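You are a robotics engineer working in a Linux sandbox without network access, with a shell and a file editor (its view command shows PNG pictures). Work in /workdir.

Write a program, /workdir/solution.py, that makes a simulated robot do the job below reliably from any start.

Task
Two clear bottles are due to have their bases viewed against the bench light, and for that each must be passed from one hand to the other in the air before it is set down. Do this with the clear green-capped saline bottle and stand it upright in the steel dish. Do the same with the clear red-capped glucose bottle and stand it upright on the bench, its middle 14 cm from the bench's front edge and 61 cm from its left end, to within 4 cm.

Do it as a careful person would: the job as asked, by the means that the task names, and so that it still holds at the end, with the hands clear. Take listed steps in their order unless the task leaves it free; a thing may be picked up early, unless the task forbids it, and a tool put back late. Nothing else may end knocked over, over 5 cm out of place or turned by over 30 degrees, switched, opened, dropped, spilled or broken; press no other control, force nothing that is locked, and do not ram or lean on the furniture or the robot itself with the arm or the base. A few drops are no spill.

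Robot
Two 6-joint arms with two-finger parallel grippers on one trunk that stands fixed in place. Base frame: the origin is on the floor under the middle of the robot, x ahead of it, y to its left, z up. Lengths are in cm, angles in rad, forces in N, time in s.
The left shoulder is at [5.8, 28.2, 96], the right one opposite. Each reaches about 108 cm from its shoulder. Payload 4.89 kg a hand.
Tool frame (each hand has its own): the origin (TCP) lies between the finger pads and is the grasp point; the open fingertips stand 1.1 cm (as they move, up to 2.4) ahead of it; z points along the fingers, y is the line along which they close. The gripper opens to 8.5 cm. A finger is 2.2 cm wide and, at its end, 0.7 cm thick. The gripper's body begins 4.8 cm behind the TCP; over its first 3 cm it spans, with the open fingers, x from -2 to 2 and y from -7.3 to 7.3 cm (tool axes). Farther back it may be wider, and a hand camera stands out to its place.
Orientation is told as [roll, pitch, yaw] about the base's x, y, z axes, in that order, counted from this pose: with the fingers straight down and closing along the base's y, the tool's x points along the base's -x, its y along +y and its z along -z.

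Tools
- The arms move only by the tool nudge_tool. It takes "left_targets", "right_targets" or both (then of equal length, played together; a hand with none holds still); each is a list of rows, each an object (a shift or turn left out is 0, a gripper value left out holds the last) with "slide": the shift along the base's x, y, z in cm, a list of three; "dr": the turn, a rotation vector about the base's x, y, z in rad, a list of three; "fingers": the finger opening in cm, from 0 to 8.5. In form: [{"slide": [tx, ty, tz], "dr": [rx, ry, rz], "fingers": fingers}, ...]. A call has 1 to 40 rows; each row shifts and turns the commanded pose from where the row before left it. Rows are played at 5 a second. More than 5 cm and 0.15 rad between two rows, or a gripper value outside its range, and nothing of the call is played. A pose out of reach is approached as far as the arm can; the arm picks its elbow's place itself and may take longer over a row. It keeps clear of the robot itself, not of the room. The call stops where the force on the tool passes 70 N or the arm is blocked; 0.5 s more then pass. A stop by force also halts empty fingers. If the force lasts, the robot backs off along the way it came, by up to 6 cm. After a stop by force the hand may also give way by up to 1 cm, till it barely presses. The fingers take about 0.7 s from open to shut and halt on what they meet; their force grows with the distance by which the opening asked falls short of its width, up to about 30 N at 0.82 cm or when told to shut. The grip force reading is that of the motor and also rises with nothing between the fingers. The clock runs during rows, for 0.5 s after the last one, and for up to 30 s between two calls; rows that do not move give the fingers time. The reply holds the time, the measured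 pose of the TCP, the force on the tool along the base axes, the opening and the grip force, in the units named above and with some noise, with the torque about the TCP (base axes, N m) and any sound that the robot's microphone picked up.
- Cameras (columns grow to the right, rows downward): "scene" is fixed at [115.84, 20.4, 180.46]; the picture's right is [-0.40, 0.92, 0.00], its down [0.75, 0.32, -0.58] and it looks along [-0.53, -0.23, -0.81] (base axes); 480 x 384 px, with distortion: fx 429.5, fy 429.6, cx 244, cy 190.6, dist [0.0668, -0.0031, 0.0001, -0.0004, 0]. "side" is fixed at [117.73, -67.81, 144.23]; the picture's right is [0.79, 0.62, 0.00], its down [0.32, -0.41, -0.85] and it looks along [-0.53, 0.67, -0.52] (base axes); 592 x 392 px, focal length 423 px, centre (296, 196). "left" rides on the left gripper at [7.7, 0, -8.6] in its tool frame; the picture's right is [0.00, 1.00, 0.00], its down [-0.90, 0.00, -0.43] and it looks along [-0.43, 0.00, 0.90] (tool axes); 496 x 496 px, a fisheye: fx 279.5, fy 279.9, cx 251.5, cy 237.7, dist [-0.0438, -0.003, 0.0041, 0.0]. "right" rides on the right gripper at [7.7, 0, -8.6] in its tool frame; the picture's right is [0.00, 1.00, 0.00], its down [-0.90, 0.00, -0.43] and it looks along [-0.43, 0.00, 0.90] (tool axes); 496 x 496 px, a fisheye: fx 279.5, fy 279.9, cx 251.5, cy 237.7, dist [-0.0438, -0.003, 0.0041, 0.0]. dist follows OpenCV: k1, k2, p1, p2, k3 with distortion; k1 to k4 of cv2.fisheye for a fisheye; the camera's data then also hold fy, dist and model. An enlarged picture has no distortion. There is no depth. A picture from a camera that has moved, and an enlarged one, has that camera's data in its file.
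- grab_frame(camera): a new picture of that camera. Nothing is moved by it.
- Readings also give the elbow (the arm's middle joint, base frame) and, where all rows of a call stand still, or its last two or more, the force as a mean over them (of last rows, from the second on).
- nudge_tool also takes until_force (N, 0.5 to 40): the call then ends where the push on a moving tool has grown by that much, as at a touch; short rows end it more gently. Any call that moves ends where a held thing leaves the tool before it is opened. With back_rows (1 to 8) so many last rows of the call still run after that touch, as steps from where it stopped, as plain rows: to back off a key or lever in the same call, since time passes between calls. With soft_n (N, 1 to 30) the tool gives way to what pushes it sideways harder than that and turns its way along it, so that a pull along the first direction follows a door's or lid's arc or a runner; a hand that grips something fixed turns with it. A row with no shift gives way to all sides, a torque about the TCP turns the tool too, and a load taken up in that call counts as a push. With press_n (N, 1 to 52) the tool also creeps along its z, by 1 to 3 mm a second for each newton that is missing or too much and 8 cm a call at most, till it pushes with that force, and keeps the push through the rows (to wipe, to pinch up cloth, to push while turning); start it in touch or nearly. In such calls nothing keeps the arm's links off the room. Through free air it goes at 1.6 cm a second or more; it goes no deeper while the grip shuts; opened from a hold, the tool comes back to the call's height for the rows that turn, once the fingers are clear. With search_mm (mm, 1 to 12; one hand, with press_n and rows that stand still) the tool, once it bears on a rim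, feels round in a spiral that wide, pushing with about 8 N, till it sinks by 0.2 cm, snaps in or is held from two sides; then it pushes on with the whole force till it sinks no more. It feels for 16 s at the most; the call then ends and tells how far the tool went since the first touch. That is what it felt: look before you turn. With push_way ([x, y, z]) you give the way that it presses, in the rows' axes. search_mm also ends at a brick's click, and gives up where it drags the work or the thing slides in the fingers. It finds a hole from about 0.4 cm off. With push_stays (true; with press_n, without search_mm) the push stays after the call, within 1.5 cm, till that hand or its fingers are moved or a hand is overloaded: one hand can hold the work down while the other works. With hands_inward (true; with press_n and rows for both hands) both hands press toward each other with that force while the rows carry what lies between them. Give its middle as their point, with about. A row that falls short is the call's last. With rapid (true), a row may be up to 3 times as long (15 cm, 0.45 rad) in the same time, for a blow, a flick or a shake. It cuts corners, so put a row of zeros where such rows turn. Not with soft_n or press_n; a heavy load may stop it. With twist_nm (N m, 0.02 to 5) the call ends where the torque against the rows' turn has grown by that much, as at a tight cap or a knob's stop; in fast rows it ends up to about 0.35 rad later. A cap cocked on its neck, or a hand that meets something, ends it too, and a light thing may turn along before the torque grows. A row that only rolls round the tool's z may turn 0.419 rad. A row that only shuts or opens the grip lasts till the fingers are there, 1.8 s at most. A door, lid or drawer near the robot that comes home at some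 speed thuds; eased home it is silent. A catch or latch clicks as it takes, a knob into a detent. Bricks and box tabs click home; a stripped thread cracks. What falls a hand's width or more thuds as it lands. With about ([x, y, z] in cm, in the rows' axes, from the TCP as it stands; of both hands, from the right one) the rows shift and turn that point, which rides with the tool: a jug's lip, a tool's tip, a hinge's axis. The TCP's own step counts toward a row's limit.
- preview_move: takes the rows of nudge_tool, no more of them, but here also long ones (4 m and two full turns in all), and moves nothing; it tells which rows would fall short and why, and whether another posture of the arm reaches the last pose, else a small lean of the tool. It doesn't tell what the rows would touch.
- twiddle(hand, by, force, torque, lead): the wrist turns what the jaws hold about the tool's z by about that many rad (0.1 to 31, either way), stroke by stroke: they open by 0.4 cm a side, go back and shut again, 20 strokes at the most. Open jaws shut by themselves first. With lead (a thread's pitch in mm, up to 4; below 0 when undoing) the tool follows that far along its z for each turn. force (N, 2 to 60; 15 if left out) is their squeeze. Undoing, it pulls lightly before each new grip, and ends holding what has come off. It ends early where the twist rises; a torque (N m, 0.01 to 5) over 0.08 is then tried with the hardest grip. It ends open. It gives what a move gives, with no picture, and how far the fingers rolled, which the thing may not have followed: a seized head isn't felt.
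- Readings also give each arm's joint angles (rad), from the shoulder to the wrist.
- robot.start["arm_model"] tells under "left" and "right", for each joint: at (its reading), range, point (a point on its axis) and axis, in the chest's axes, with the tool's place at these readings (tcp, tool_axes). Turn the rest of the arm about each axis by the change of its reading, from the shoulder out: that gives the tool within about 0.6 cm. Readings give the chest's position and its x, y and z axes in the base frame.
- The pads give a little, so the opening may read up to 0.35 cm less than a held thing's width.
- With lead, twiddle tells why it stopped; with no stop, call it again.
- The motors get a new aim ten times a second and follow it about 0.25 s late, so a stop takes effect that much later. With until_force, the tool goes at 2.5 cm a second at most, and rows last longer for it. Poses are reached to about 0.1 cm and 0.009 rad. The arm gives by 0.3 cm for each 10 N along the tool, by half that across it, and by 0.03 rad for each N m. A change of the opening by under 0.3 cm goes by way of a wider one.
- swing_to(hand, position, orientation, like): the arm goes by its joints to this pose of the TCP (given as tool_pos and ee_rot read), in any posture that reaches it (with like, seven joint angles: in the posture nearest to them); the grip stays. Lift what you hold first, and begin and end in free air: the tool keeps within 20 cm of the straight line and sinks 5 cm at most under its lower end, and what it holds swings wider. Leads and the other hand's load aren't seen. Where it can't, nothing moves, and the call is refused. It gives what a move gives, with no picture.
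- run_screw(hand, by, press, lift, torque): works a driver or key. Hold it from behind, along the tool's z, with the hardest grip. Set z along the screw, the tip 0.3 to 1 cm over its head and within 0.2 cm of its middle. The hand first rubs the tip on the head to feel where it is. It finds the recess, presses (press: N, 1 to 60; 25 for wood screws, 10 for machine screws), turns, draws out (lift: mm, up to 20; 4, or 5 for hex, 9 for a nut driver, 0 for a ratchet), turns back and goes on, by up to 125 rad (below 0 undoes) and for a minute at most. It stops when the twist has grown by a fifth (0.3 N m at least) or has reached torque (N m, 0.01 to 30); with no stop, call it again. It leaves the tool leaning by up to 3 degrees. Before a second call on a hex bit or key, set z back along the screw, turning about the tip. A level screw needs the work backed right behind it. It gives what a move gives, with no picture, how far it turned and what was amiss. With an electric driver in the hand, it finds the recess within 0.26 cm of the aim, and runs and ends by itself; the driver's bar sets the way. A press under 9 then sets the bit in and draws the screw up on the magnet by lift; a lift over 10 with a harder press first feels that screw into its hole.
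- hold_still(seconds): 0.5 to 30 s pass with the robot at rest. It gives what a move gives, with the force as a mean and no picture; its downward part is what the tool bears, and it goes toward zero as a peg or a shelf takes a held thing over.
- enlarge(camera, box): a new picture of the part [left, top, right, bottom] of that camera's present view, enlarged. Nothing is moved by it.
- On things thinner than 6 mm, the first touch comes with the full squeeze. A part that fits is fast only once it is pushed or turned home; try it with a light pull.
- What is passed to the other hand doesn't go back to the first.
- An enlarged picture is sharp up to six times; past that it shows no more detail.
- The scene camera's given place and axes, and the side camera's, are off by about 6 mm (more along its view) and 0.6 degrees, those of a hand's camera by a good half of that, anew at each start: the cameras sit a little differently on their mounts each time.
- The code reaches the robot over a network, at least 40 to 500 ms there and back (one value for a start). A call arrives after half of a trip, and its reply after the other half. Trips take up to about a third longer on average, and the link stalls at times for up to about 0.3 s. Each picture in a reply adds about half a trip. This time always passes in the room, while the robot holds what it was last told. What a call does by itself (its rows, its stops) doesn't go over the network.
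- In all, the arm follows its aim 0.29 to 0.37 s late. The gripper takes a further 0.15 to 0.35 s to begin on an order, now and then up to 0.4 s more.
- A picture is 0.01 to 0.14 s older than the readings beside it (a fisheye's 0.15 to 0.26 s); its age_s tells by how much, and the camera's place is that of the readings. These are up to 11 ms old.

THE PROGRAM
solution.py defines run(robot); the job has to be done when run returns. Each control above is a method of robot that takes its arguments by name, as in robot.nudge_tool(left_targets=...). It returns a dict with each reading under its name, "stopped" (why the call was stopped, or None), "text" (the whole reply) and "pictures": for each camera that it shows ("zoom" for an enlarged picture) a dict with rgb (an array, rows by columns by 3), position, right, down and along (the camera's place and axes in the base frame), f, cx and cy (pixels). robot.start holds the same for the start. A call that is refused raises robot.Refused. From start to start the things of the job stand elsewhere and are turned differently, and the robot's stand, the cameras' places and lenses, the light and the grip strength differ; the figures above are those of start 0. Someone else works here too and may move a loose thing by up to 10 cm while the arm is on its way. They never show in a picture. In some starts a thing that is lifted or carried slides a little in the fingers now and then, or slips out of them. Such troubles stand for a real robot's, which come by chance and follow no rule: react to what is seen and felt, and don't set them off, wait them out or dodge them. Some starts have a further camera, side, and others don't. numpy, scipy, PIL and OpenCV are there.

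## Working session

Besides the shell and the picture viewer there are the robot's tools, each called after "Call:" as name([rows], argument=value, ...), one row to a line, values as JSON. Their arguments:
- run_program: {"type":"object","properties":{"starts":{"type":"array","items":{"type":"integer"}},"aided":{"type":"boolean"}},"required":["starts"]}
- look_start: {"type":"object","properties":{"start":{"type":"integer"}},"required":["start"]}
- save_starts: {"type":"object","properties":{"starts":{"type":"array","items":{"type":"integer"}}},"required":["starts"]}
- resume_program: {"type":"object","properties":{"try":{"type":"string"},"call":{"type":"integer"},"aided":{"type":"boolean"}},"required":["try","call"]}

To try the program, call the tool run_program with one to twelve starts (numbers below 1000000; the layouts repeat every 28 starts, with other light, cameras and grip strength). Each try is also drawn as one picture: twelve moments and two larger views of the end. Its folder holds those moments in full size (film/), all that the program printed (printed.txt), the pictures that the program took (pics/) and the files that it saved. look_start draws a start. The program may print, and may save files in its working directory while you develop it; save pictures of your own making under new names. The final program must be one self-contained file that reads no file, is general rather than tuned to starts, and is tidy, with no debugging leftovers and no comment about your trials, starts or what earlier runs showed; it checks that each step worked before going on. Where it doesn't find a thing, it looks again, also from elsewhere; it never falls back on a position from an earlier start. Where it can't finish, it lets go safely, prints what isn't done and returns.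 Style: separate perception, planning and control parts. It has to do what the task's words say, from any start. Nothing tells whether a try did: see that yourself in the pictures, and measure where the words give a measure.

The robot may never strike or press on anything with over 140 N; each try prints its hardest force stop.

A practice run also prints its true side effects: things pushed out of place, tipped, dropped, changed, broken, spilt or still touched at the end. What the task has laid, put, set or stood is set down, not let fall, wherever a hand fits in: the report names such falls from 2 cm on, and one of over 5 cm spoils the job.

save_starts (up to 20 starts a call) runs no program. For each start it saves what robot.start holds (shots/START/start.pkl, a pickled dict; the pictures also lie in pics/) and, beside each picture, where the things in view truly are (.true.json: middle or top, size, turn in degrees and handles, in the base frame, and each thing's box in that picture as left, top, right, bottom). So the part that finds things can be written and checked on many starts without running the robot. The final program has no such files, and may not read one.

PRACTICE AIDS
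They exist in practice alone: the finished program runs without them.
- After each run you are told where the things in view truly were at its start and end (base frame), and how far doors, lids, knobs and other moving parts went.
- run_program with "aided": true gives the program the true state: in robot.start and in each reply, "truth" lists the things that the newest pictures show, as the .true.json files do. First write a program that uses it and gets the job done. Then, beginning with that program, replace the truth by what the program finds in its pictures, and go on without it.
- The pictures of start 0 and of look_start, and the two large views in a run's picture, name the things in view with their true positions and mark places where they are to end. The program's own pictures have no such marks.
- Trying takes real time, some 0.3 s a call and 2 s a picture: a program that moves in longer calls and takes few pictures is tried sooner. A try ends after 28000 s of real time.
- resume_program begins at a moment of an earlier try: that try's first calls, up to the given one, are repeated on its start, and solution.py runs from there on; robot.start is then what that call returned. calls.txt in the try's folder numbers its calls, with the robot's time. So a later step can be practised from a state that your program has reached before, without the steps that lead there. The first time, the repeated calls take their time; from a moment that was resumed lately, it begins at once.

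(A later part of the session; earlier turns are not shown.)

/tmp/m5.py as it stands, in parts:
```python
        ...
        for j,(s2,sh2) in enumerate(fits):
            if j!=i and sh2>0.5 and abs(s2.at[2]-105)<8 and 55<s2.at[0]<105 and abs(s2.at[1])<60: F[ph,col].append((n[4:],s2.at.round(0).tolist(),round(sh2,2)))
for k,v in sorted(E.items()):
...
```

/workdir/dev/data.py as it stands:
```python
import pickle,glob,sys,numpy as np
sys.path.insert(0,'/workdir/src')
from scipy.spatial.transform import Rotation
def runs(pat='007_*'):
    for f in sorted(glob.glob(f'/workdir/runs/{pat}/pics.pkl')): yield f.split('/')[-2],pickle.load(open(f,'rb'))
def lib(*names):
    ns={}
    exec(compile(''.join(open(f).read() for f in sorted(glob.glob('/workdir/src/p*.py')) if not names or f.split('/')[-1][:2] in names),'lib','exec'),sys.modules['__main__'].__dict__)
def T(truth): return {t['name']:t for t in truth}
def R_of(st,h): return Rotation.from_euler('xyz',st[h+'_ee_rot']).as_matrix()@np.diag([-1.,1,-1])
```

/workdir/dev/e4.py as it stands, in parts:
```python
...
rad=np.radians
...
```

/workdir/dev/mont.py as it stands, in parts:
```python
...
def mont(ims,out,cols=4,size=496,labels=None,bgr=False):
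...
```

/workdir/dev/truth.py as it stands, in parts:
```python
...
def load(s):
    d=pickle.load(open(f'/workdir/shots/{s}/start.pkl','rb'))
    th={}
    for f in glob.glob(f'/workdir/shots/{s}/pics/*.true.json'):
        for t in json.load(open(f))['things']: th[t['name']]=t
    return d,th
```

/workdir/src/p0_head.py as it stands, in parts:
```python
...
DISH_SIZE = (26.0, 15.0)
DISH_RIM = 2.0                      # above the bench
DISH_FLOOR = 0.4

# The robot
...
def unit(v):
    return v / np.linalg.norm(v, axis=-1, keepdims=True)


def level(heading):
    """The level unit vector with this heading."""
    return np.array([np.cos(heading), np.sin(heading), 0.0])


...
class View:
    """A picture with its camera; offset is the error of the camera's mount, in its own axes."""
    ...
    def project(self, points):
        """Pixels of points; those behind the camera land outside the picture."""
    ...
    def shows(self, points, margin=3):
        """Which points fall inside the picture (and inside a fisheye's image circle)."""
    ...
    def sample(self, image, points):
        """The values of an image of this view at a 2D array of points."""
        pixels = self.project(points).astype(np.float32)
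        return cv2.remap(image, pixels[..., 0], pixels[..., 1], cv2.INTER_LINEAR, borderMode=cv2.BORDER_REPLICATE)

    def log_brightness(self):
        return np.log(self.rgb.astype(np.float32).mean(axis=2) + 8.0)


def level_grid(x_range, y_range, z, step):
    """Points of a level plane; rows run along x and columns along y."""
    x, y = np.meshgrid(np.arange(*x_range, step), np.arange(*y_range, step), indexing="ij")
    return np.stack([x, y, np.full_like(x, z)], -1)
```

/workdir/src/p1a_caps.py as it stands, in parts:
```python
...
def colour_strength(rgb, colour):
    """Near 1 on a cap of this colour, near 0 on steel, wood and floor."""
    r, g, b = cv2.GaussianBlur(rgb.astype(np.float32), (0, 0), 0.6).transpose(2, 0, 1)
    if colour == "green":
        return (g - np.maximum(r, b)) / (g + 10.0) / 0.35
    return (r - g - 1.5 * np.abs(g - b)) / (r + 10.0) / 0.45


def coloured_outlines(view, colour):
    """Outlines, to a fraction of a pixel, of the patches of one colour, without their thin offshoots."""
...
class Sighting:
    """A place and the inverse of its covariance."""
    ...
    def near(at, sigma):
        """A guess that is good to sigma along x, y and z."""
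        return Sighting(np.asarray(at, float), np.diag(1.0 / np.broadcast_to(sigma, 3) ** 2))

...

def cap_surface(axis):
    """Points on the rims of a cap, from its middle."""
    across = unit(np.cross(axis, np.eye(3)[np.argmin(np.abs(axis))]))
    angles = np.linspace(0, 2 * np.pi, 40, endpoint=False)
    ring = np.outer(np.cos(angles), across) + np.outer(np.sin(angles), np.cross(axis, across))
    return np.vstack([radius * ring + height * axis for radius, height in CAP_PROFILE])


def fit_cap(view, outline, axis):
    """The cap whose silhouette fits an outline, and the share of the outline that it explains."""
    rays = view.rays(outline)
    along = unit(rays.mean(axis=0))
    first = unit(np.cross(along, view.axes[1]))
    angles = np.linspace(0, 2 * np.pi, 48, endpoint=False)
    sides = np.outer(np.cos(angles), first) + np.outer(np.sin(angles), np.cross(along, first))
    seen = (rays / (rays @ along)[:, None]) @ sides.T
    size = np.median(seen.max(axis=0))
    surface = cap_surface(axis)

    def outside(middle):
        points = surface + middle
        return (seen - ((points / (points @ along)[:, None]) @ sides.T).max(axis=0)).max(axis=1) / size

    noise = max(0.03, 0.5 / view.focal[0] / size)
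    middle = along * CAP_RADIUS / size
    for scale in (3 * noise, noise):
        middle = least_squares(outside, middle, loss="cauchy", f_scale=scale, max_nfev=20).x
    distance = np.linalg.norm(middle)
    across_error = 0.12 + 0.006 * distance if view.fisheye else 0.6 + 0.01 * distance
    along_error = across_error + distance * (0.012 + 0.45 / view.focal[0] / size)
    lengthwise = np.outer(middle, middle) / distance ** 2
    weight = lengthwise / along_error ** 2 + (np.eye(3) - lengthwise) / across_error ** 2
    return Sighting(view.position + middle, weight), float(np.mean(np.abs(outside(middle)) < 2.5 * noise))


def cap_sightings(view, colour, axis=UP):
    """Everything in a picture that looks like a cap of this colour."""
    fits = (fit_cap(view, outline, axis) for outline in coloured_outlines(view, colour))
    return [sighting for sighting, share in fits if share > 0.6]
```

```bash
cd /workdir; python3 - <<'E'
s=open('src/p1a_caps.py').read()
a=s.index('def cap_surface')
s=s[:a]+'''def cap_surface(axis):
    """Points on the rims of a cap, from its middle, by rim; the last rim is the ring below it."""
    across = unit(np.cross(axis, np.eye(3)[np.argmin(np.abs(axis))]))
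    angles = np.linspace(0, 2 * np.pi, 40, endpoint=False)
    ring = np.outer(np.cos(angles), across) + np.outer(np.sin(angles), np.cross(axis, across))
    return np.array([radius * ring + height * axis for radius, height in CAP_PROFILE])


def fit_cap(view, outline, axis):
    """The cap whose silhouette fits an outline, and how far the two overlap (0 to 1)."""
    rays = view.rays(outline)
    along = unit(rays.mean(axis=0))
    first = unit(np.cross(along, view.axes[1]))
    angles = np.linspace(0, 2 * np.pi, 48, endpoint=False)
    sides = np.outer(np.cos(angles), first) + np.outer(np.sin(angles), np.cross(along, first))
    surface = cap_surface(axis)

    def extents(directions):
        return (directions / (directions @ along)[..., None]) @ sides.T

    seen = extents(rays)
    size = np.median(seen.max(axis=0))

    def misfit(middle):
        """How far each outline point lies off the silhouette, with or without the ring."""
        rims = extents(surface + middle).max(axis=1)
        beyond = (seen - rims.max(axis=0)).max(axis=1)
        within = (seen - rims[:-1].max(axis=0)).max(axis=1)
        return (0.9 * np.maximum(beyond, 0) + 0.9 * np.minimum(within, 0) + 0.1 * beyond) / size

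    pixel = 1.0 / view.focal[0] / size
    noise = max(0.025, 0.4 * pixel)
    middle = along * CAP_RADIUS / size
    for scale in (4 * noise, noise):
        middle = least_squares(misfit, middle, loss="cauchy", f_scale=scale, max_nfev=25).x

    patch = outline.astype(np.float32)
    silhouette = cv2.convexHull(view.project(view.position + middle + surface.reshape(-1, 3)).astype(np.float32))
    shared = min(cv2.intersectConvexConvex(cv2.convexHull(patch), silhouette)[0], cv2.contourArea(patch))
    overlap = shared / (cv2.contourArea(patch) + cv2.contourArea(silhouette) - shared + 1e-6)

    distance = np.linalg.norm(middle)
    across_error = 0.1 + 0.004 * distance if view.fisheye else 0.6 + 0.008 * distance
    along_error = across_error + distance * (0.015 + 0.5 * pixel)
    lengthwise = np.outer(middle, middle) / distance ** 2
    weight = lengthwise / along_error ** 2 + (np.eye(3) - lengthwise) / across_error ** 2
    return Sighting(view.position + middle, weight), overlap


def cap_sightings(view, colour, axis=UP):
    """Everything in a picture that looks like a cap of this colour."""
    fits = (fit_cap(view, outline, axis) for outline in coloured_outlines(view, colour))
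    return [sighting for sighting, overlap in fits if overlap > 0.7]
'''
open('src/p1a_caps.py','w').write(s)
s=open('/tmp/m5.py').read()
s=s.replace("sh2>0.5 and","sh2>0.66 and")
open('/tmp/m5.py','w').write(s)
E
python3 /tmp/m5.py
```

```text
('at', 'green') 12 mean [ 0.   -0.04  0.13] sd [0.05 0.04 0.09] max [0.11 0.1  0.29 0.96] share 0.86 0.98
('at', 'red') 12 mean [-0.03 -0.02  0.07] sd [0.07 0.04 0.08] max [0.18 0.09 0.21 1.12] share 0.1 0.98
('end', 'green') 12 mean [-0.04 -0.   -0.24] sd [0.06 0.05 0.13] max [0.12 0.1  0.43 0.77] share 0.98 0.98
('end', 'red') 11 mean [-0.02  0.03 -0.55] sd [0.06 0.04 0.11] max [0.09 0.09 0.72 0.91] share 0.97 0.98
('fin_left', 'green') 11 mean [-0.22  0.22  0.87] sd [0.13 0.34 2.84] max [0.39 0.93 7.49 2.07] share 0.87 0.94
('fin_left', 'red') 12 mean [-0.02  0.06 -0.6 ] sd [0.06 0.09 0.33] max [0.16 0.23 1.02 0.94] share 0.77 0.98
('fin_right', 'green') 12 mean [-0.06 -0.03  0.29] sd [0.1  0.1  0.35] max [0.23 0.25 1.02 1.28] share 0.97 0.98
('grip', 'green') 12 mean [ 0.01 -0.06  0.14] sd [0.05 0.04 0.09] max [0.1  0.13 0.32 1.15] share 0.87 0.94
('grip', 'red') 12 mean [-0.01 -0.05  0.01] sd [0.05 0.02 0.06] max [0.09 0.09 0.14 0.73] share 0.1 0.98
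('home_left', 'green') 12 mean [-0.15  0.13  3.94] sd [0.09 0.19 2.71] max [ 0.27  0.58 10.29  1.71] share 0.95 0.97
('home_left', 'red') 12 mean [-0.06  0.04 -1.09] sd [0.08 0.12 0.63] max [0.17 0.33 2.62 1.18] share 0.96 0.97
('home_right', 'green') 12 mean [ 0.01 -0.04  1.73] sd [0.13 0.13 0.64] max [0.2  0.25 2.79 1.28] share 0.95 0.97
('home_right', 'red') 10 mean [ 0.03  0.13 -4.05] sd [0.16 0.2  0.54] max [0.29 0.55 5.05 2.24] share 0.96 0.97
('home_scene', 'green') 12 mean [0.24 0.13 3.18] sd [0.83 0.87 2.17] max [1.65 1.65 6.78 1.52] share 0.94 0.98
('home_scene', 'red') 12 mean [ 0.17  0.06 -1.74] sd [0.71 0.94 1.58] max [1.13 1.77 4.44 1.34] share 0.89 0.98
('mid_glu', 'green') 12 mean [0.44 0.1  6.51] sd [0.94 0.74 4.9 ] max [ 2.03  1.24 15.85  2.05] share 0.5 0.96
('mid_glu', 'red') 12 mean [ 0.29  0.23 -1.25] sd [0.74 1.   5.18] max [ 1.6   2.01 12.36  2.43] share 0.73 0.96
('mid_sal', 'green') 12 mean [0.2  0.52 7.77] sd [ 0.83  0.81 10.55] max [ 1.26  1.43 36.87  3.1 ] share 0.64 0.85
('mid_sal', 'red') 12 mean [ 0.17  0.07 -1.23] sd [0.72 0.94 1.44] max [1.15 1.78 4.25 1.32] share 0.9 0.98
('over', 'green') 12 mean [-0.03  0.06 -0.18] sd [0.05 0.05 0.08] max [0.11 0.12 0.34 0.93] share 0.95 0.97
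('over', 'red') 12 mean [-0.04 -0.   -0.22] sd [0.08 0.07 0.05] max [0.14 0.15 0.29 1.31] share 0.78 0.97
('pre', 'green') 12 mean [-0.01  0.04  0.19] sd [0.07 0.06 0.32] max [0.14 0.14 1.01 0.86] share 0.97 0.98
('pre', 'red') 12 mean [-0.05  0.02 -0.82] sd [0.05 0.08 0.15] max [0.16 0.2  1.   1.32] share 0.97 0.98
('pre2', 'green') 12 mean [ 0.   -0.04  0.45] sd [0.05 0.04 0.22] max [0.09 0.11 0.88 1.32] share 0.87 0.9
('pre2', 'red') 12 mean [-0.01 -0.06 -0.03] sd [0.03 0.05 0.09] max [0.05 0.13 0.2  0.72] share 0.9 0.98
('rel', 'green') 12 mean [-0.06  0.05 -0.12] sd [0.07 0.04 0.08] max [0.22 0.12 0.3  1.3 ] share 0.96 0.98
('rel', 'red') 12 mean [ 0.    0.04 -0.29] sd [0.06 0.07 0.06] max [0.13 0.17 0.39 1.19] share 0.95 0.98
('rin', 'green') 12 mean [-0.06  0.03 -0.08] sd [0.06 0.04 0.06] max [0.16 0.1  0.25 0.99] share 0.97 0.98
('rin', 'red') 12 mean [ 0.04  0.05 -0.22] sd [0.04 0.06 0.05] max [0.12 0.13 0.35 1.04] share 0.97 0.98
('rpre', 'green') 12 mean [-0.08  0.04  0.06] sd [0.05 0.03 0.12] max [0.17 0.07 0.24 0.88] share 0.97 0.98
('rpre', 'red') 12 mean [-0.03  0.01 -0.5 ] sd [0.07 0.07 0.11] max [0.18 0.15 0.71 1.45] share 0.98 0.98
('at', 'red') [('start1', [90.0, 45.0, 97.0], 0.76), ('start10', [89.0, 45.0, 99.0], 0.69), ('start11', [88.0, 43.0, 99.0], 0.69), ('start12', [95.0, 49.0, 98.0], 0.77), ('start13', [94.0, 40.0, 99.0], 0.73), ('start14', [88.0, 44.0, 100.0], 0.69), ('start16', [72.0, 18.0, 112.0], 0.83), ('start16', [85.0, 55.0, 97.0], 0.8), ('start18', [95.0, 53.0, 98.0], 0.74), ('start25', [89.0, 46.0, 98.0], 0.78), ('start6', [89.0, 45.0, 99.0], 0.69), ('start9', [95.0, 53.0, 98.0], 0.79)]
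('over', 'red') [('start1', [84.0, 42.0, 107.0], 0.67), ('start10', [83.0, 47.0, 108.0], 0.67), ('start11', [84.0, 48.0, 107.0], 0.66), ('start12', [88.0, 48.0, 107.0], 0.67), ('start14', [83.0, 47.0, 107.0], 0.67), ('start16', [78.0, 53.0, 107.0], 0.67), ('start6', [83.0, 47.0, 108.0], 0.67), ('start9', [89.0, 53.0, 107.0], 0.67)]
('grip', 'red') [('start16', [69.0, 19.0, 105.0], 0.83)]
0.04394752370274585 0.18448781967163086
```

```bash
cd /workdir; cat > /tmp/m6.py <<'E'
import sys,time; sys.path.insert(0,'dev')
from data import *; from mont import mont
lib('p0','p1')
offs=pickle.load(open('/tmp/offs.pkl','rb'))
ims=[];L=[]
for n,k in (('007_start16','glu_grip_right'),('007_start16','glu_at_right'),('007_start18','glu_at_right'),('007_start25','glu_over_left')):
    P=next(runs(n))[1];h=k.split('_')[-1]; pic,tr,st=P[k]; v=View(pic,offs[n,h]); im=v.rgb.copy()
    for o in coloured_outlines(v,'red'):
        cv2.polylines(im,[np.round(o).astype(np.int32)],True,(255,255,0),1); s,q=fit_cap(v,o,UP); print(n,k,s.at.round(1),round(q,2))
    print(T(tr)['glucose bottle'])
    ims.append(im)
mont(ims,'/tmp/v/a.png',4,496)
E
python3 /tmp/m6.py
```

```text
007_start16 glu_grip_right [ 69.  19. 105.] 0.83
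007_start16 glu_grip_right [ 68.8  18.8 105. ] 0.1
007_start16 glu_grip_right [88.5 64.2 92.7] 0.58
007_start16 glu_grip_right [84.1 71.2 29. ] 0.86
007_start16 glu_grip_right [83.9 70.1 29.7] 0.85
007_start16 glu_grip_right [ 66.   16.  104.2] 0.01
{'name': 'glucose bottle', 'centre': [68.9, 18.8, 98.0], 'size': [6.8, 6.8, 16.0], 'yaw': -128.0, 'tilt': 0, 'foot_top_z': [90.0, 106.0]}
007_start16 glu_at_right [ 72.1  17.8 112.1] 0.83
007_start16 glu_at_right [ 72.   17.7 112. ] 0.1
007_start16 glu_at_right [84.8 54.8 97.2] 0.8
007_start16 glu_at_right [ 70.1  18.3 103.3] 0.06
007_start16 glu_at_right [83.8 70.7 36. ] 0.86
007_start16 glu_at_right [83.7 69.6 36.7] 0.85
007_start16 glu_at_right [ 69.2  14.6 111.2] 0.01
{'name': 'glucose bottle', 'centre': [72.0, 17.6, 105.0], 'size': [6.8, 6.8, 16.0], 'yaw': -124.0, 'tilt': 0, 'foot_top_z': [97.0, 113.0]}
007_start18 glu_at_right [ 82.2  17.5 112. ] 0.99
007_start18 glu_at_right [94.6 53.3 97.7] 0.74
007_start18 glu_at_right [98.1 70.3 39.3] 0.87
007_start18 glu_at_right [ 78.6  13.4 112.6] 0.01
007_start18 glu_at_right [133.   39.2  38.1] 0.83
007_start18 glu_at_right [132.4  39.   38.1] 0.84
007_start18 glu_at_right [130.8  38.5  39.6] 0.88
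{'name': 'glucose bottle', 'centre': [82.2, 17.5, 105.0], 'size': [6.8, 6.8, 16.0], 'yaw': -29.0, 'tilt': 0, 'foot_top_z': [97.0, 113.1]}
007_start25 glu_over_left [139.6 -42.9  80.4] 0.87
007_start25 glu_over_left [ 87.1  50.2 104.5] 0.51
007_start25 glu_over_left [ 72.7  30.7 122.5] 0.0
007_start25 glu_over_left [ 77.5  22.8 105.2] 0.78
007_start25 glu_over_left [ 76.1  24.9 101.4] 0.09
{'name': 'glucose bottle', 'centre': [77.5, 22.8, 98.0], 'size': [6.8, 6.8, 16.0], 'yaw': -94.0, 'tilt': 0, 'foot_top_z': [90.0, 106.0]}
```

View /tmp/v/a.png

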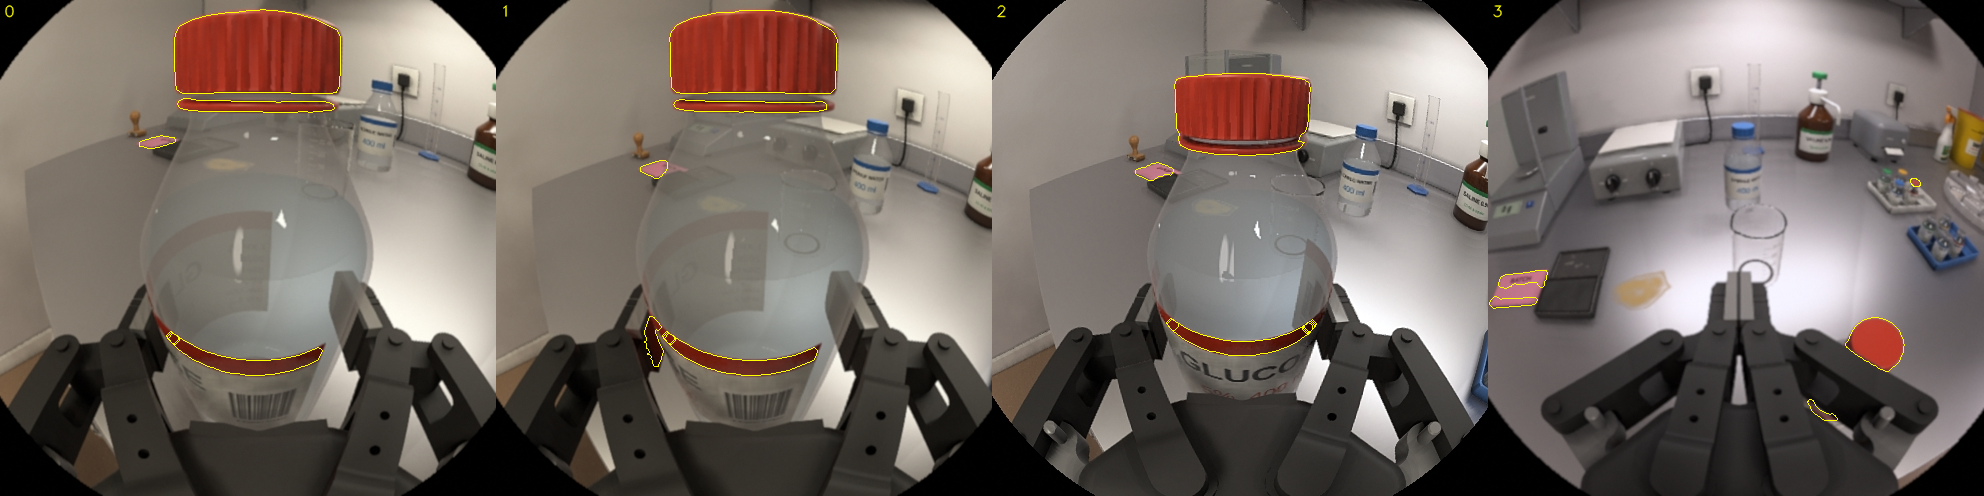

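```bash
cd /workdir; python3 - <<'E'
s=open('src/p1a_caps.py').read()
s=s.replace("return (r - g - 1.5 * np.abs(g - b)) / (r + 10.0) / 0.45","return (r - g - np.maximum(1.5 * (g - b), 2.5 * (b - g))) / (r + 10.0) / 0.45")
open('src/p1a_caps.py','w').write(s)
E
cat > /tmp/m7.py <<'E'
import sys,time; sys.path.insert(0,'dev')
from data import *; from mont import mont
lib('p0','p1')
offs=pickle.load(open('/tmp/offs.pkl','rb'))
ims=[];L=[]
for n,P in list(runs())[:6]:
  for k in ('home_right','home_scene','home_left','mid_sal','sal_end_right','sal_rpre_right'):
    h=k.split('_')[-1]; pic,tr,st=P[k]; v=View(pic,offs[n,h]) if h in HANDS else View(pic)
    d=T(P['home_right'][1])['steel dish']; c=d['centre']
    g=level_grid((c[0]-20,c[0]+20),(c[1]-20,c[1]+20),92.,.125)
    im=v.sample(v.rgb,g)*v.shows(g)[...,None].astype(np.uint8)
    a=rad(d['yaw'])
    for sx in(-1,1):
      for sy in(-1,1):
        p=sx*7.5*level(a)+sy*13*level(a+np.pi/2); cv2.circle(im,(int(160+p[1]*8),int(160+p[0]*8)),2,(255,0,0),-1)
    ims.append(im);L.append(k)
mont(ims,'/tmp/v/a.png',6,320,L)
E
python3 /tmp/m7.py
```

```text
(no output)
```

View /tmp/v/a.png

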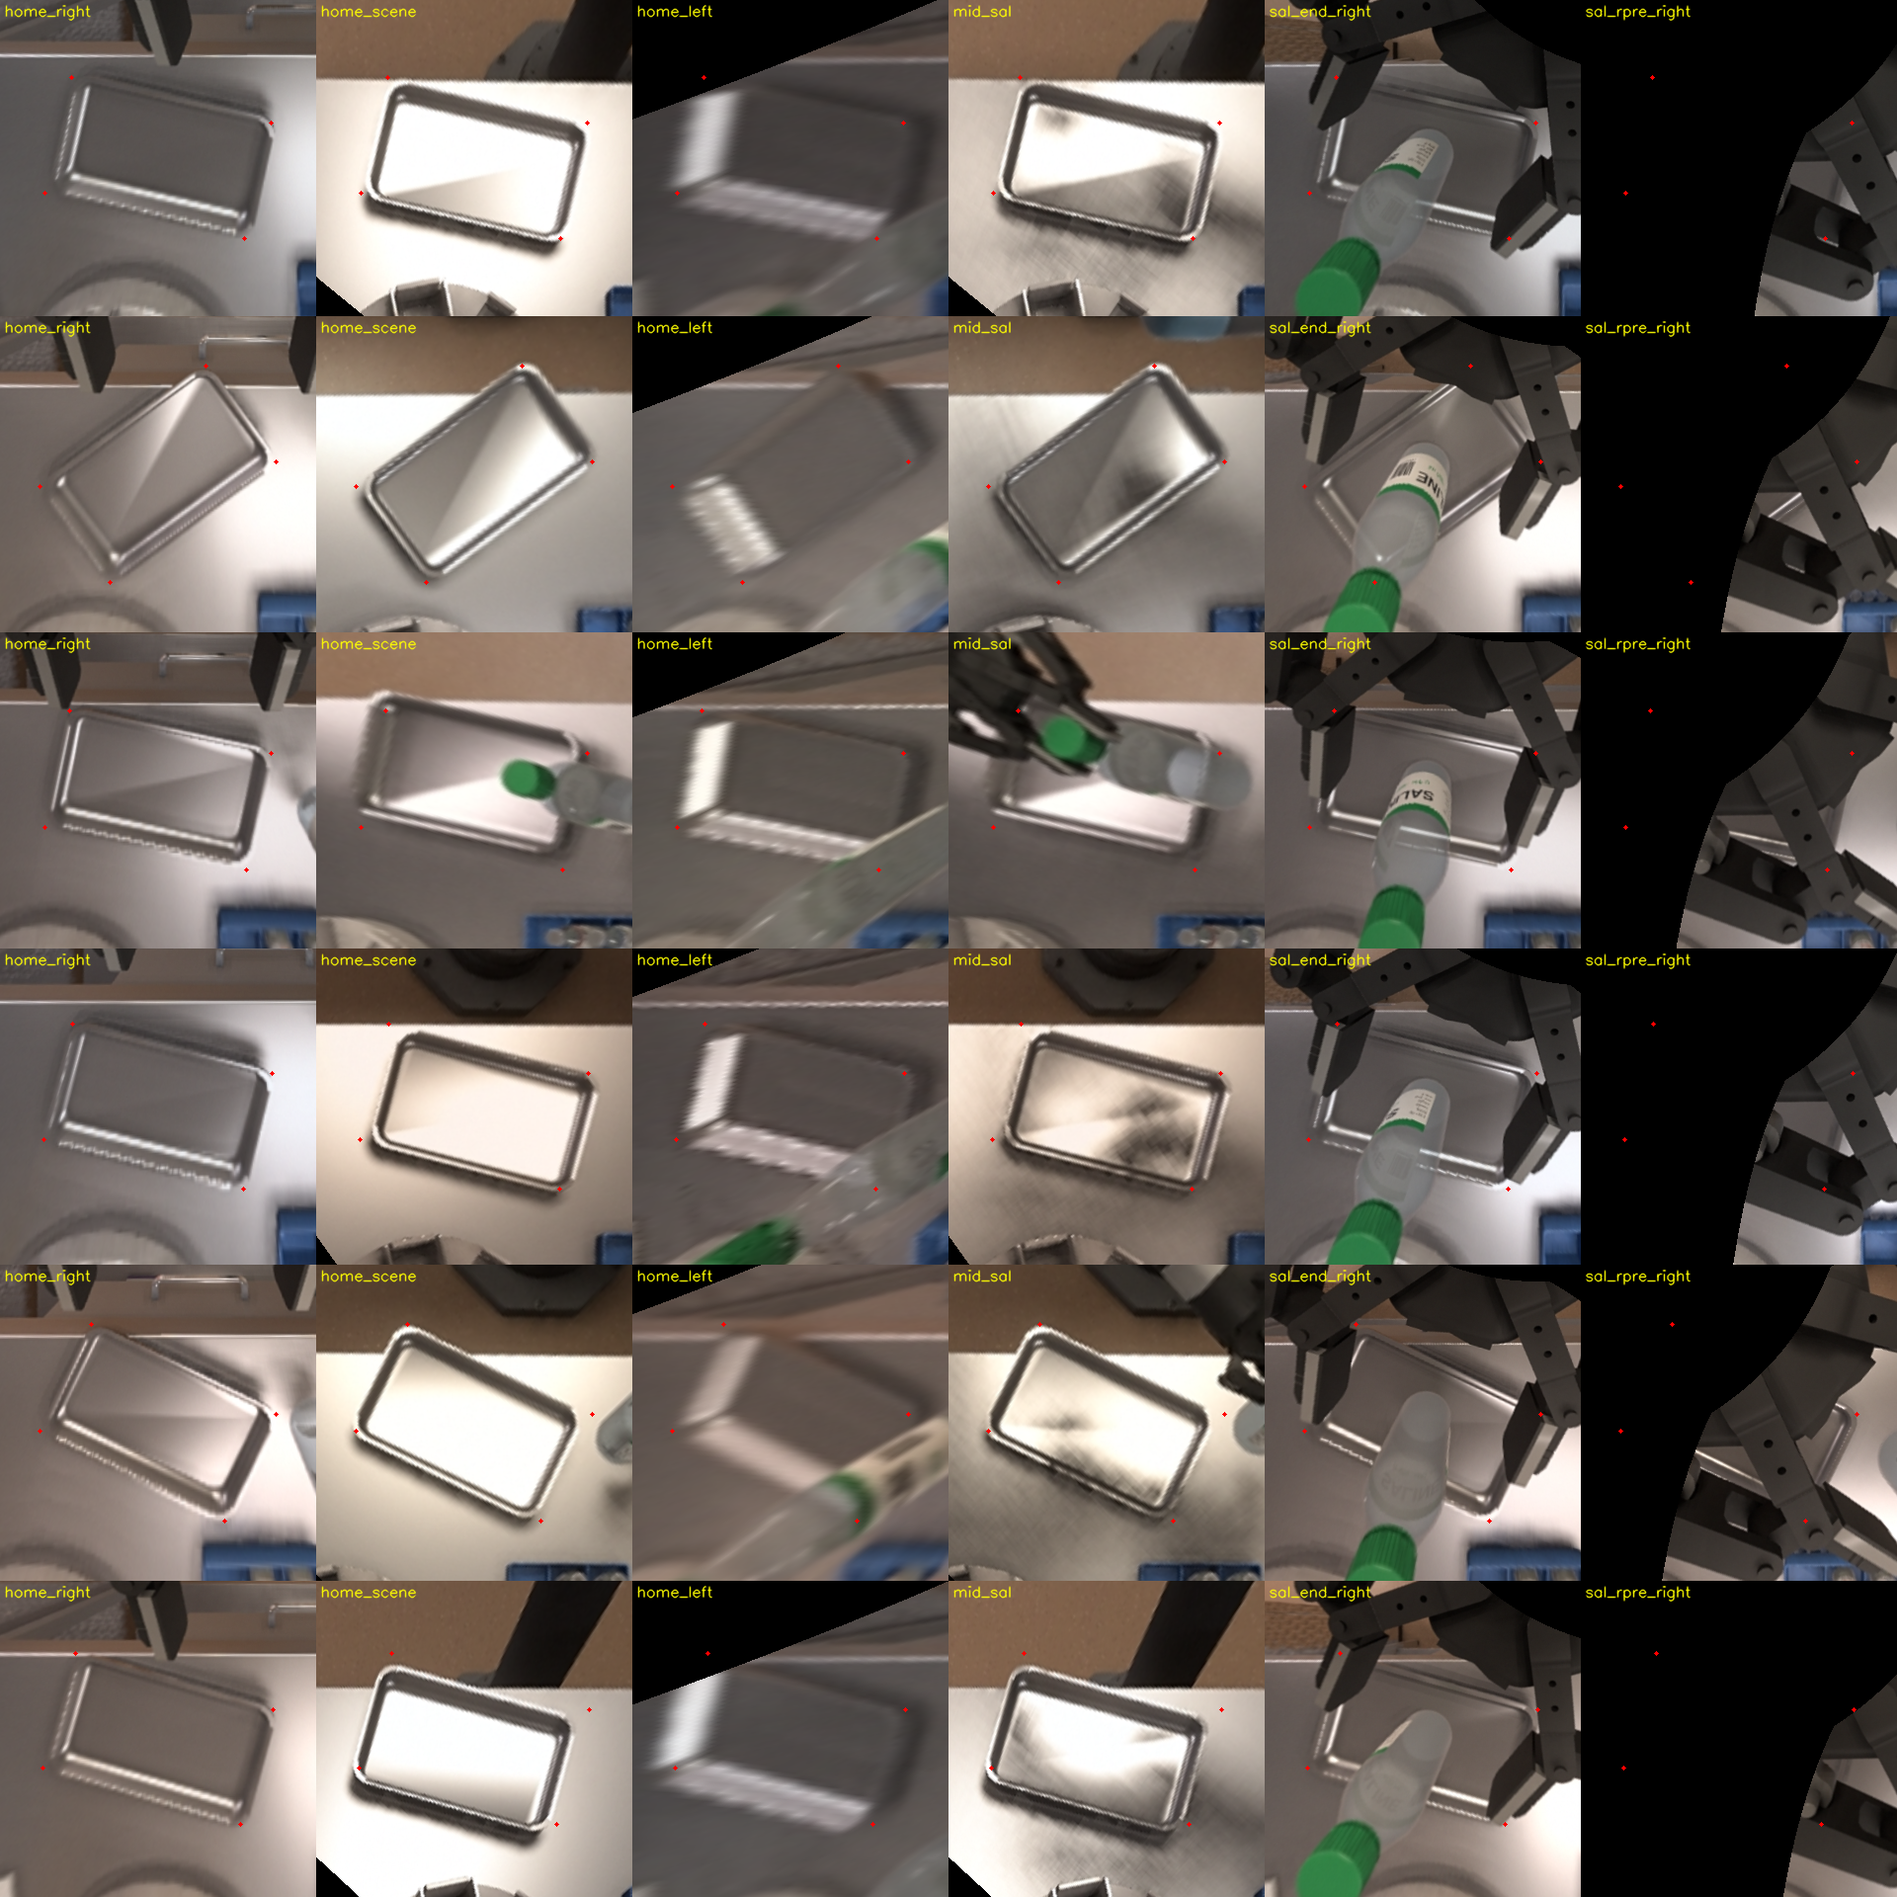

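```bash
cd /workdir; cat > src/p1b_dish.py <<'E'


@dataclass
class Dish:
    """The middle of the dish's floor and the heading of its long side."""
    at: np.ndarray
    heading: float

    def room_around(self, point):
        """How much flat floor is left beside a bottle that stands at this point."""
        offset = np.abs([(point - self.at) @ level(self.heading + quarter) for quarter in (0.0, np.pi / 2)])
        return float(np.min(np.array(DISH_SIZE) / 2 - DISH_WALL - BOTTLE_RADIUS - offset))


def edge_directions(view, grid):
    """Edges on a level grid as complex numbers: size 0 to 1, angle twice that of their normal."""
    top = view.sample(view.log_brightness(), grid)
    gradient = (cv2.Sobel(top, cv2.CV_32F, 0, 1) + 1j * cv2.Sobel(top, cv2.CV_32F, 1, 0)) / 8
    seen = ndimage.binary_erosion(view.shows(grid), iterations=2)
    return seen * gradient ** 2 / (np.abs(gradient) ** 2 + EPS ** 2)


def find_dish(views, x_range, y_range, bench_height):
    """The place where the edges in these views best follow all four sides of the dish, and a score."""
    step, margin = 0.25, 16.0
    grid = level_grid((x_range[0] - margin, x_range[1] + margin), (y_range[0] - margin, y_range[1] + margin),
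                      bench_height + ZZ, step)
    edges = ndimage.gaussian_filter(np.mean([edge_directions(view, grid) for view in views], axis=0), BL)
    pad = int(margin / step)
    rows, columns = grid.shape[0] - 2 * pad, grid.shape[1] - 2 * pad
    half = np.array(DISH_SIZE) / 2 - INS
    best_score, best = -1.0, None
    for heading in rad(np.arange(0.0, 180.0, 3.0)):
        sides = []
        for k, sign in itertools.product((0, 1), (-1.0, 1.0)):
            normal, along = level(heading + k * np.pi / 2), level(heading + (1 - k) * np.pi / 2)
            agreement = (edges * np.exp(-2j * (heading + k * np.pi / 2))).real.astype(np.float32)
            points = sign * half[k] * normal + np.outer(np.linspace(-1, 1, 12) * (half[1 - k] - 1.5), along)
            sides.append(np.mean([agreement[pad + i:pad + i + rows, pad + j:pad + j + columns]
                                  for i, j in np.rint(points[:, :2] / step).astype(int)], axis=0))
        score = np.sort(sides, axis=0).T.dot([0.3, 0.35, 0.25, 0.1]).T
        i, j = np.unravel_index(np.argmax(score), score.shape)
        if score[i, j] > best_score:
            best_score = float(score[i, j])
            best = Dish(np.array([*grid[pad + i, pad + j, :2], bench_height + DISH_FLOOR]), heading)
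    return best, best_score
E
cat > /tmp/m8.py <<'E'
import sys,time; sys.path.insert(0,'dev')
from data import *; from mont import mont
lib('p0','p1')
np.set_printoptions(precision=2,suppress=True,linewidth=200)
offs=pickle.load(open('/tmp/offs.pkl','rb'))
EPS,ZZ,BL,INS=map(float,sys.argv[1:5]); DISH_WALL=1.5
from collections import defaultdict
E=defaultdict(list)
for n,P in runs():
  d=T(P['home_right'][1])['steel dish']; c=np.array(d['centre'])
  sv=View(P['home_scene'][0]); sh=[]
  for col,nm in (('green','saline bottle'),('red','glucose bottle')):
      cc=np.array(T(P['home_scene'][1])[nm]['centre'])+[0,0,7]
      s=min(cap_sightings(sv,col),key=lambda s:s.gap(Sighting.near(cc,.1))); u=unit(s.at-sv.position); e=cc-s.at; sh.append(e-u*(e@u))
  so=sv.axes@np.mean(sh,0)
  for k in ('home_right','home_scene','mid_sal','mid_glu','sal_end_right','fin_right'):
    h=k.split('_')[-1]; pic,tr,st=P[k]; v=View(pic,offs[n,h]) if h in HANDS else View(pic,so)
    t=time.time();D,s=find_dish([v],(60,100),(-60,0),90.);t=time.time()-t
    D2,s2=find_dish([v],(60,100),(c[1]+14,c[1]+50),90.) if k[:4]=='home' else (0,0)
    E[k].append([*(D.at-c)[:2],(np.degrees(D.heading)-d['yaw'])%180-90,s,s2,t])
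for k,v in E.items():
    v=np.array(v); print(k,'med',np.median(v,0),'\n   err',np.hypot(v[:,0],v[:,1]).round(1),'\n   sc',v[:,3],'bg',v[:,4].max().round(2))
E
python3 /tmp/m8.py 0.02 1.5 1.5 0.7 > /tmp/o1 & python3 /tmp/m8.py 0.04 1.5 2 0.8 > /tmp/o2; wait; cat /tmp/o1; echo; cat /tmp/o2
```

```text
home_right med [-0.55  0.77  0.    0.76  0.33  0.39] 
   err [1.7 0.8 1.2 0.8 1.  1.1 0.5 0.9 0.7 1.2 1.8 0.7] 
   sc [0.77 0.74 0.8  0.78 0.72 0.76 0.76 0.74 0.77 0.65 0.62 0.79] bg 0.43
home_scene med [0.48 0.   0.   0.82 0.28 0.41] 
   err [0.6 1.1 0.7 0.8 0.4 1.1 1.2 0.6 1.  1.1 0.9 0.6] 
   sc [0.79 0.82 0.58 0.84 0.83 0.75 0.82 0.82 0.82 0.76 0.84 0.85] bg 0.42
mid_sal med [0.12 0.3  0.5  0.81 0.   0.4 ] 
   err [0.6 1.1 1.1 0.8 0.6 1.4 1.  0.7 1.  1.1 0.7 0.5] 
   sc [0.76 0.79 0.41 0.83 0.81 0.74 0.82 0.81 0.82 0.77 0.83 0.84] bg 0.0
mid_glu med [ 0.38 -0.08  0.    0.75  0.    0.41] 
   err [0.6 1.1 0.7 0.6 0.6 1.1 1.2 0.6 1.  0.7 0.6 0.3] 
   sc [0.72 0.82 0.54 0.74 0.76 0.68 0.76 0.82 0.65 0.68 0.84 0.76] bg 0.0
sal_end_right med [-0.98 -0.6  -1.    0.52  0.    0.41] 
   err [1.5 0.6 1.6 1.3 1.2 1.2 0.9 0.7 1.8 1.3 1.1 1.4] 
   sc [0.49 0.47 0.56 0.61 0.53 0.49 0.56 0.43 0.45 0.6  0.51 0.63] bg 0.0
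fin_right med [-0.5   0.77 -0.5   0.65  0.    0.41] 
   err [1.5 0.9 1.4 0.8 1.  1.4 0.9 0.7 0.7 1.2 1.8 0.5] 
   sc [0.73 0.59 0.74 0.71 0.6  0.66 0.62 0.63 0.66 0.6  0.42 0.73] bg 0.0

home_right med [-0.73  0.77  0.    0.66  0.24  0.41] 
   err [1.6 0.8 1.2 1.  1.  1.4 0.8 1.1 0.9 1.5 1.6 1.4] 
   sc [0.66 0.61 0.7  0.66 0.59 0.67 0.68 0.63 0.67 0.49 0.51 0.67] bg 0.34
home_scene med [ 0.45 -0.03  0.    0.73  0.2   0.41] 
   err [0.5 0.9 1.5 0.5 0.5 1.  1.  0.7 1.  1.1 0.7 0.4] 
   sc [0.71 0.72 0.44 0.78 0.77 0.68 0.74 0.73 0.73 0.66 0.77 0.77] bg 0.33
mid_sal med [ 0.27 -0.23  0.5   0.72  0.    0.42] 
   err [0.6 1.1 1.1 0.5 0.4 1.  1.  0.7 1.  0.9 0.7 0.4] 
   sc [0.69 0.72 0.32 0.76 0.75 0.66 0.74 0.73 0.72 0.66 0.77 0.76] bg 0.0
mid_glu med [ 0.43  0.   -0.    0.68  0.    0.42] 
   err [0.5 1.1 0.9 0.5 0.5 1.  1.  0.5 1.  1.2 0.7 0.4] 
   sc [0.65 0.72 0.47 0.69 0.69 0.62 0.68 0.73 0.58 0.56 0.77 0.69] bg 0.0
sal_end_right med [-0.7   0.25 -0.5   0.43  0.    0.41] 
   err [1.1 0.6 1.6 1.2 1.2 1.2 0.7 1.1 0.9 1.3 0.6 1.4] 
   sc [0.41 0.39 0.48 0.51 0.45 0.4  0.47 0.36 0.37 0.5  0.42 0.53] bg 0.0
fin_right med [-0.68  0.77 -0.5   0.55  0.    0.41] 
   err [1.6 0.8 1.4 1.  1.  1.2 0.8 1.2 0.7 1.2 1.6 0.9] 
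   sc [0.64 0.48 0.64 0.61 0.51 0.57 0.53 0.53 0.57 0.46 0.33 0.6 ] bg 0.0
```

```bash
cd /workdir; cat > /tmp/m9.py <<'E'
import sys,time; sys.path.insert(0,'dev')
from data import *; from mont import mont
lib('p0','p1')
np.set_printoptions(precision=2,suppress=True,linewidth=200)
offs=pickle.load(open('/tmp/offs.pkl','rb'))
EPS=0.02
# mean oriented edge strength as a function of inset and height, at the true pose
ins=np.arange(-1.5,4,0.1);zs=np.arange(0,3,0.1);A=np.zeros((len(zs),len(ins)));N=0
for n,P in runs():
  d=T(P['home_right'][1])['steel dish']; c=np.array(d['centre']); hd=rad(d['yaw'])+np.pi/2
  for k in ('home_right','fin_right','sal_end_right'):
    v=View(P[k][0],offs[n,'right']); im=v.log_brightness()
    for kk,sg in itertools.product((0,1),(-1,1)):
        nrm=sg*level(hd+kk*np.pi/2); al=level(hd+(1-kk)*np.pi/2); H=np.array(DISH_SIZE)/2
        for iz,z in enumerate(zs):
            pts=np.r_[c[:2],90+z]+(H[kk]-ins)[:,None,None]*nrm+np.linspace(-1,1,30)[None,:,None]*(H[1-kk]-3)*al
            g=(v.sample(im,pts+0.1*nrm)-v.sample(im,pts-0.1*nrm))/0.2*0.25
            A[iz]+=(g**2/(g**2+.04**2)).mean(1)
        N+=1
A/=N
im=cv2.applyColorMap(cv2.resize(((A-A.min())/np.ptp(A)*255).astype(np.uint8),None,fx=16,fy=16,interpolation=cv2.INTER_NEAREST)[::-1].copy(),cv2.COLORMAP_JET)
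for i,x in enumerate(ins):
    if i%5==0: cv2.putText(im,f'{x:.1f}',(i*16,470),0,.4,(255,255,255))
for i,z in enumerate(zs):
    if i%5==0: cv2.putText(im,f'{z:.1f}',(0,476-i*16),0,.4,(255,255,255))
cv2.imwrite('/tmp/v/a.png',im);print(A.min(),A.max())
E
python3 /tmp/m9.py
```

```text
0.08673967652430292 0.7586716032690473
```

View /tmp/v/a.png

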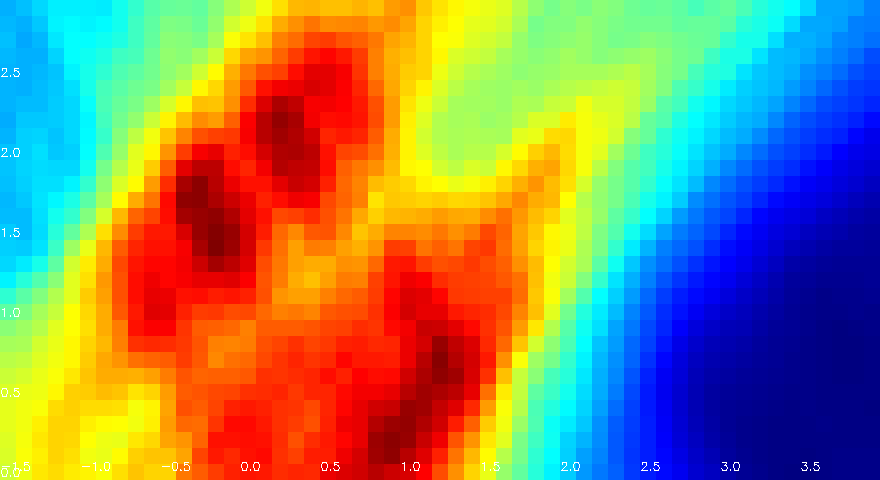

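```bash
cd /workdir; python3 - <<'E'
s=open('src/p1b_dish.py').read()
s=s[:s.index('def edge_directions')]+'''def edge_directions(view, grid):
    """Edges on a level grid as complex numbers: size 0 to 1, angle twice that of their normal."""
    top = view.sample(view.log_brightness(), grid)
    gradient = (cv2.Sobel(top, cv2.CV_32F, 0, 1) + 1j * cv2.Sobel(top, cv2.CV_32F, 1, 0)) / 8
    seen = ndimage.binary_erosion(view.shows(grid), iterations=2)
    return seen * gradient ** 2 / (np.abs(gradient) ** 2 + 0.025 ** 2)


def match_dish(views, middle, reach, headings, rings, blur):
    """The dish within reach (along x and y) of middle whose rings best follow the edges, and its score."""
    step, pad = 0.25, 68
    span = np.asarray(reach) + pad * step
    layers = []
    for inset, height, weight in rings:
        grid = level_grid(middle[0] + span[0] * np.array([-1, 1]), middle[1] + span[1] * np.array([-1, 1]),
                          middle[2] - DISH_FLOOR + height, step)
        edges = np.mean([edge_directions(view, grid) for view in views], axis=0)
        layers.append((np.array(DISH_SIZE) / 2 - inset, weight * ndimage.gaussian_filter(edges, blur)))
    places = grid[pad:-pad, pad:-pad, :2]
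    rows, columns = places.shape[:2]
    best, best_score = None, -np.inf
    for heading in headings:
        sides = np.zeros((2, 2, rows, columns), np.float32)
        for (half, edges), k in itertools.product(layers, (0, 1)):
            normal, along = heading + k * np.pi / 2, heading + (1 - k) * np.pi / 2
            agreement = (edges * np.exp(-2j * normal)).real.astype(np.float32)
            line = np.outer(np.linspace(-1, 1, 12) * (half[1 - k] - 2.0), level(along))
            for side, sign in enumerate((-1.0, 1.0)):
                for i, j in np.rint((line + sign * half[k] * level(normal))[:, :2] / step).astype(int) + pad:
                    sides[k, side] += agreement[i:i + rows, j:j + columns] / len(line)
        score = np.tensordot([0.3, 0.3, 0.25, 0.15], np.sort(sides.reshape(4, rows, columns), axis=0), axes=1)
        index = np.unravel_index(np.argmax(score), score.shape)
        if score[index] > best_score:
            best, best_score = Dish(np.append(places[index], middle[2]), heading), float(score[index])
    return best, best_score


def find_dish(views, middle, reach):
    """The dish near middle (whose height is that of its floor), or None if the views show none."""
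    rough, _ = match_dish(views, middle, reach, rad(np.arange(0.0, 180.0, 3.0)), [(0.6, 1.3, 1.0)], 2.0)
    dish, score = match_dish(views, rough.at, (3.0, 3.0), rough.heading + rad(np.arange(-4.0, 4.1, 1.0)),
                             DISH_RINGS, 0.8)
    return dish, score, _
'''
open('src/p1b_dish.py','w').write(s)
s=open('src/p0_head.py').read()
s=s.replace('''DISH_RIM = 2.0                      # above the bench
DISH_FLOOR = 0.4
''','''DISH_FLOOR = 0.4                    # above the bench
DISH_WALL = 1.3                     # from the rim to the flat floor
DISH_RINGS = (                      # inset from the rim, height, and weight: edges count for, plain steel against
    (-0.25, 1.65, 0.33), (0.25, 2.05, 0.33), (1.15, 0.5, 0.33), (2.7, 0.4, -0.5), (-1.6, 2.6, -0.3))
''')
open('src/p0_head.py','w').write(s)
s=open('/tmp/m8.py').read()
s=s.replace("EPS,ZZ,BL,INS=map(float,sys.argv[1:5]); DISH_WALL=1.5","")
s=s.replace("D,s=find_dish([v],(60,100),(-60,0),90.)","D,s,s1=find_dish([v],np.array([80,-30,90.4]),(20,30))").replace("D2,s2=find_dish([v],(60,100),(c[1]+14,c[1]+50),90.) if k[:4]=='home' else (0,0)","D2,s2,s3=find_dish([v],np.array([80,c[1]+36,90.4]),(20,18))")
s=s.replace("s,s2,t])","s,s2,t,s1,s3])").replace("v[:,4].max().round(2))","v[:,4].max().round(2),'\\n   rough',v[:,6],v[:,7].max().round(2))")
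open('/tmp/m8.py','w').write(s)
E
python3 /tmp/m8.py
```

```text
home_right med [0.02 0.02 0.5  0.61 0.25 0.4  0.75 0.32] 
   err [0.5 0.6 0.7 0.2 0.3 0.3 0.4 0.7 0.3 0.1 0.2 0.7] 
   sc [0.61 0.56 0.66 0.61 0.67 0.62 0.7  0.56 0.61 0.52 0.55 0.66] bg 0.34 
   rough [0.75 0.72 0.78 0.75 0.69 0.76 0.76 0.72 0.76 0.63 0.6  0.76] 0.44
home_scene med [-0.02  0.22  0.    0.73  0.23  0.41  0.8   0.25] 
   err [0.6 0.5 0.4 0.5 0.2 0.3 0.3 0.8 0.8 0.6 0.3 0.4] 
   sc [0.78 0.71 0.49 0.74 0.77 0.74 0.75 0.69 0.76 0.6  0.72 0.72] bg 0.29 
   rough [0.77 0.81 0.56 0.86 0.83 0.73 0.8  0.8  0.79 0.76 0.85 0.84] 0.39
mid_sal med [-0.07  0.17  0.    0.72  0.24  0.41  0.79  0.27] 
   err [0.6 0.3 0.7 0.6 0.2 0.3 0.5 0.2 0.8 0.2 0.7 0.5] 
   sc [0.83 0.73 0.42 0.72 0.72 0.72 0.76 0.66 0.75 0.67 0.67 0.66] bg 0.38 
   rough [0.75 0.79 0.39 0.82 0.81 0.71 0.79 0.81 0.79 0.75 0.83 0.83] 0.5
mid_glu med [0.02 0.22 0.   0.68 0.23 0.42 0.74 0.26] 
   err [0.6 0.5 0.4 0.5 0.4 0.3 0.2 0.8 0.5 0.6 0.7 0.3] 
   sc [0.75 0.69 0.53 0.64 0.72 0.67 0.7  0.7  0.62 0.59 0.73 0.63] bg 0.27 
   rough [0.69 0.81 0.53 0.75 0.75 0.67 0.73 0.8  0.64 0.68 0.84 0.76] 0.34
sal_end_right med [ 0.15 -0.1   0.    0.4   0.24  0.42  0.5   0.27] 
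   err [0.  0.4 2.7 1.5 0.3 0.3 0.5 0.2 0.5 1.4 0.3 2. ] 
   sc [0.4  0.39 0.4  0.42 0.39 0.36 0.55 0.38 0.35 0.4  0.44 0.44] bg 0.3 
   rough [0.45 0.46 0.52 0.55 0.5  0.46 0.56 0.42 0.41 0.56 0.5  0.59] 0.34
fin_right med [0.02 0.03 0.5  0.58 0.25 0.42 0.64 0.31] 
   err [0.5 0.4 0.9 0.3 0.3 0.4 0.1 0.4 0.3 0.1 0.2 0.2] 
   sc [0.59 0.49 0.62 0.6  0.61 0.57 0.63 0.51 0.55 0.52 0.47 0.63] bg 0.31 
   rough [0.71 0.58 0.72 0.68 0.59 0.65 0.62 0.61 0.65 0.57 0.41 0.69] 0.38
```

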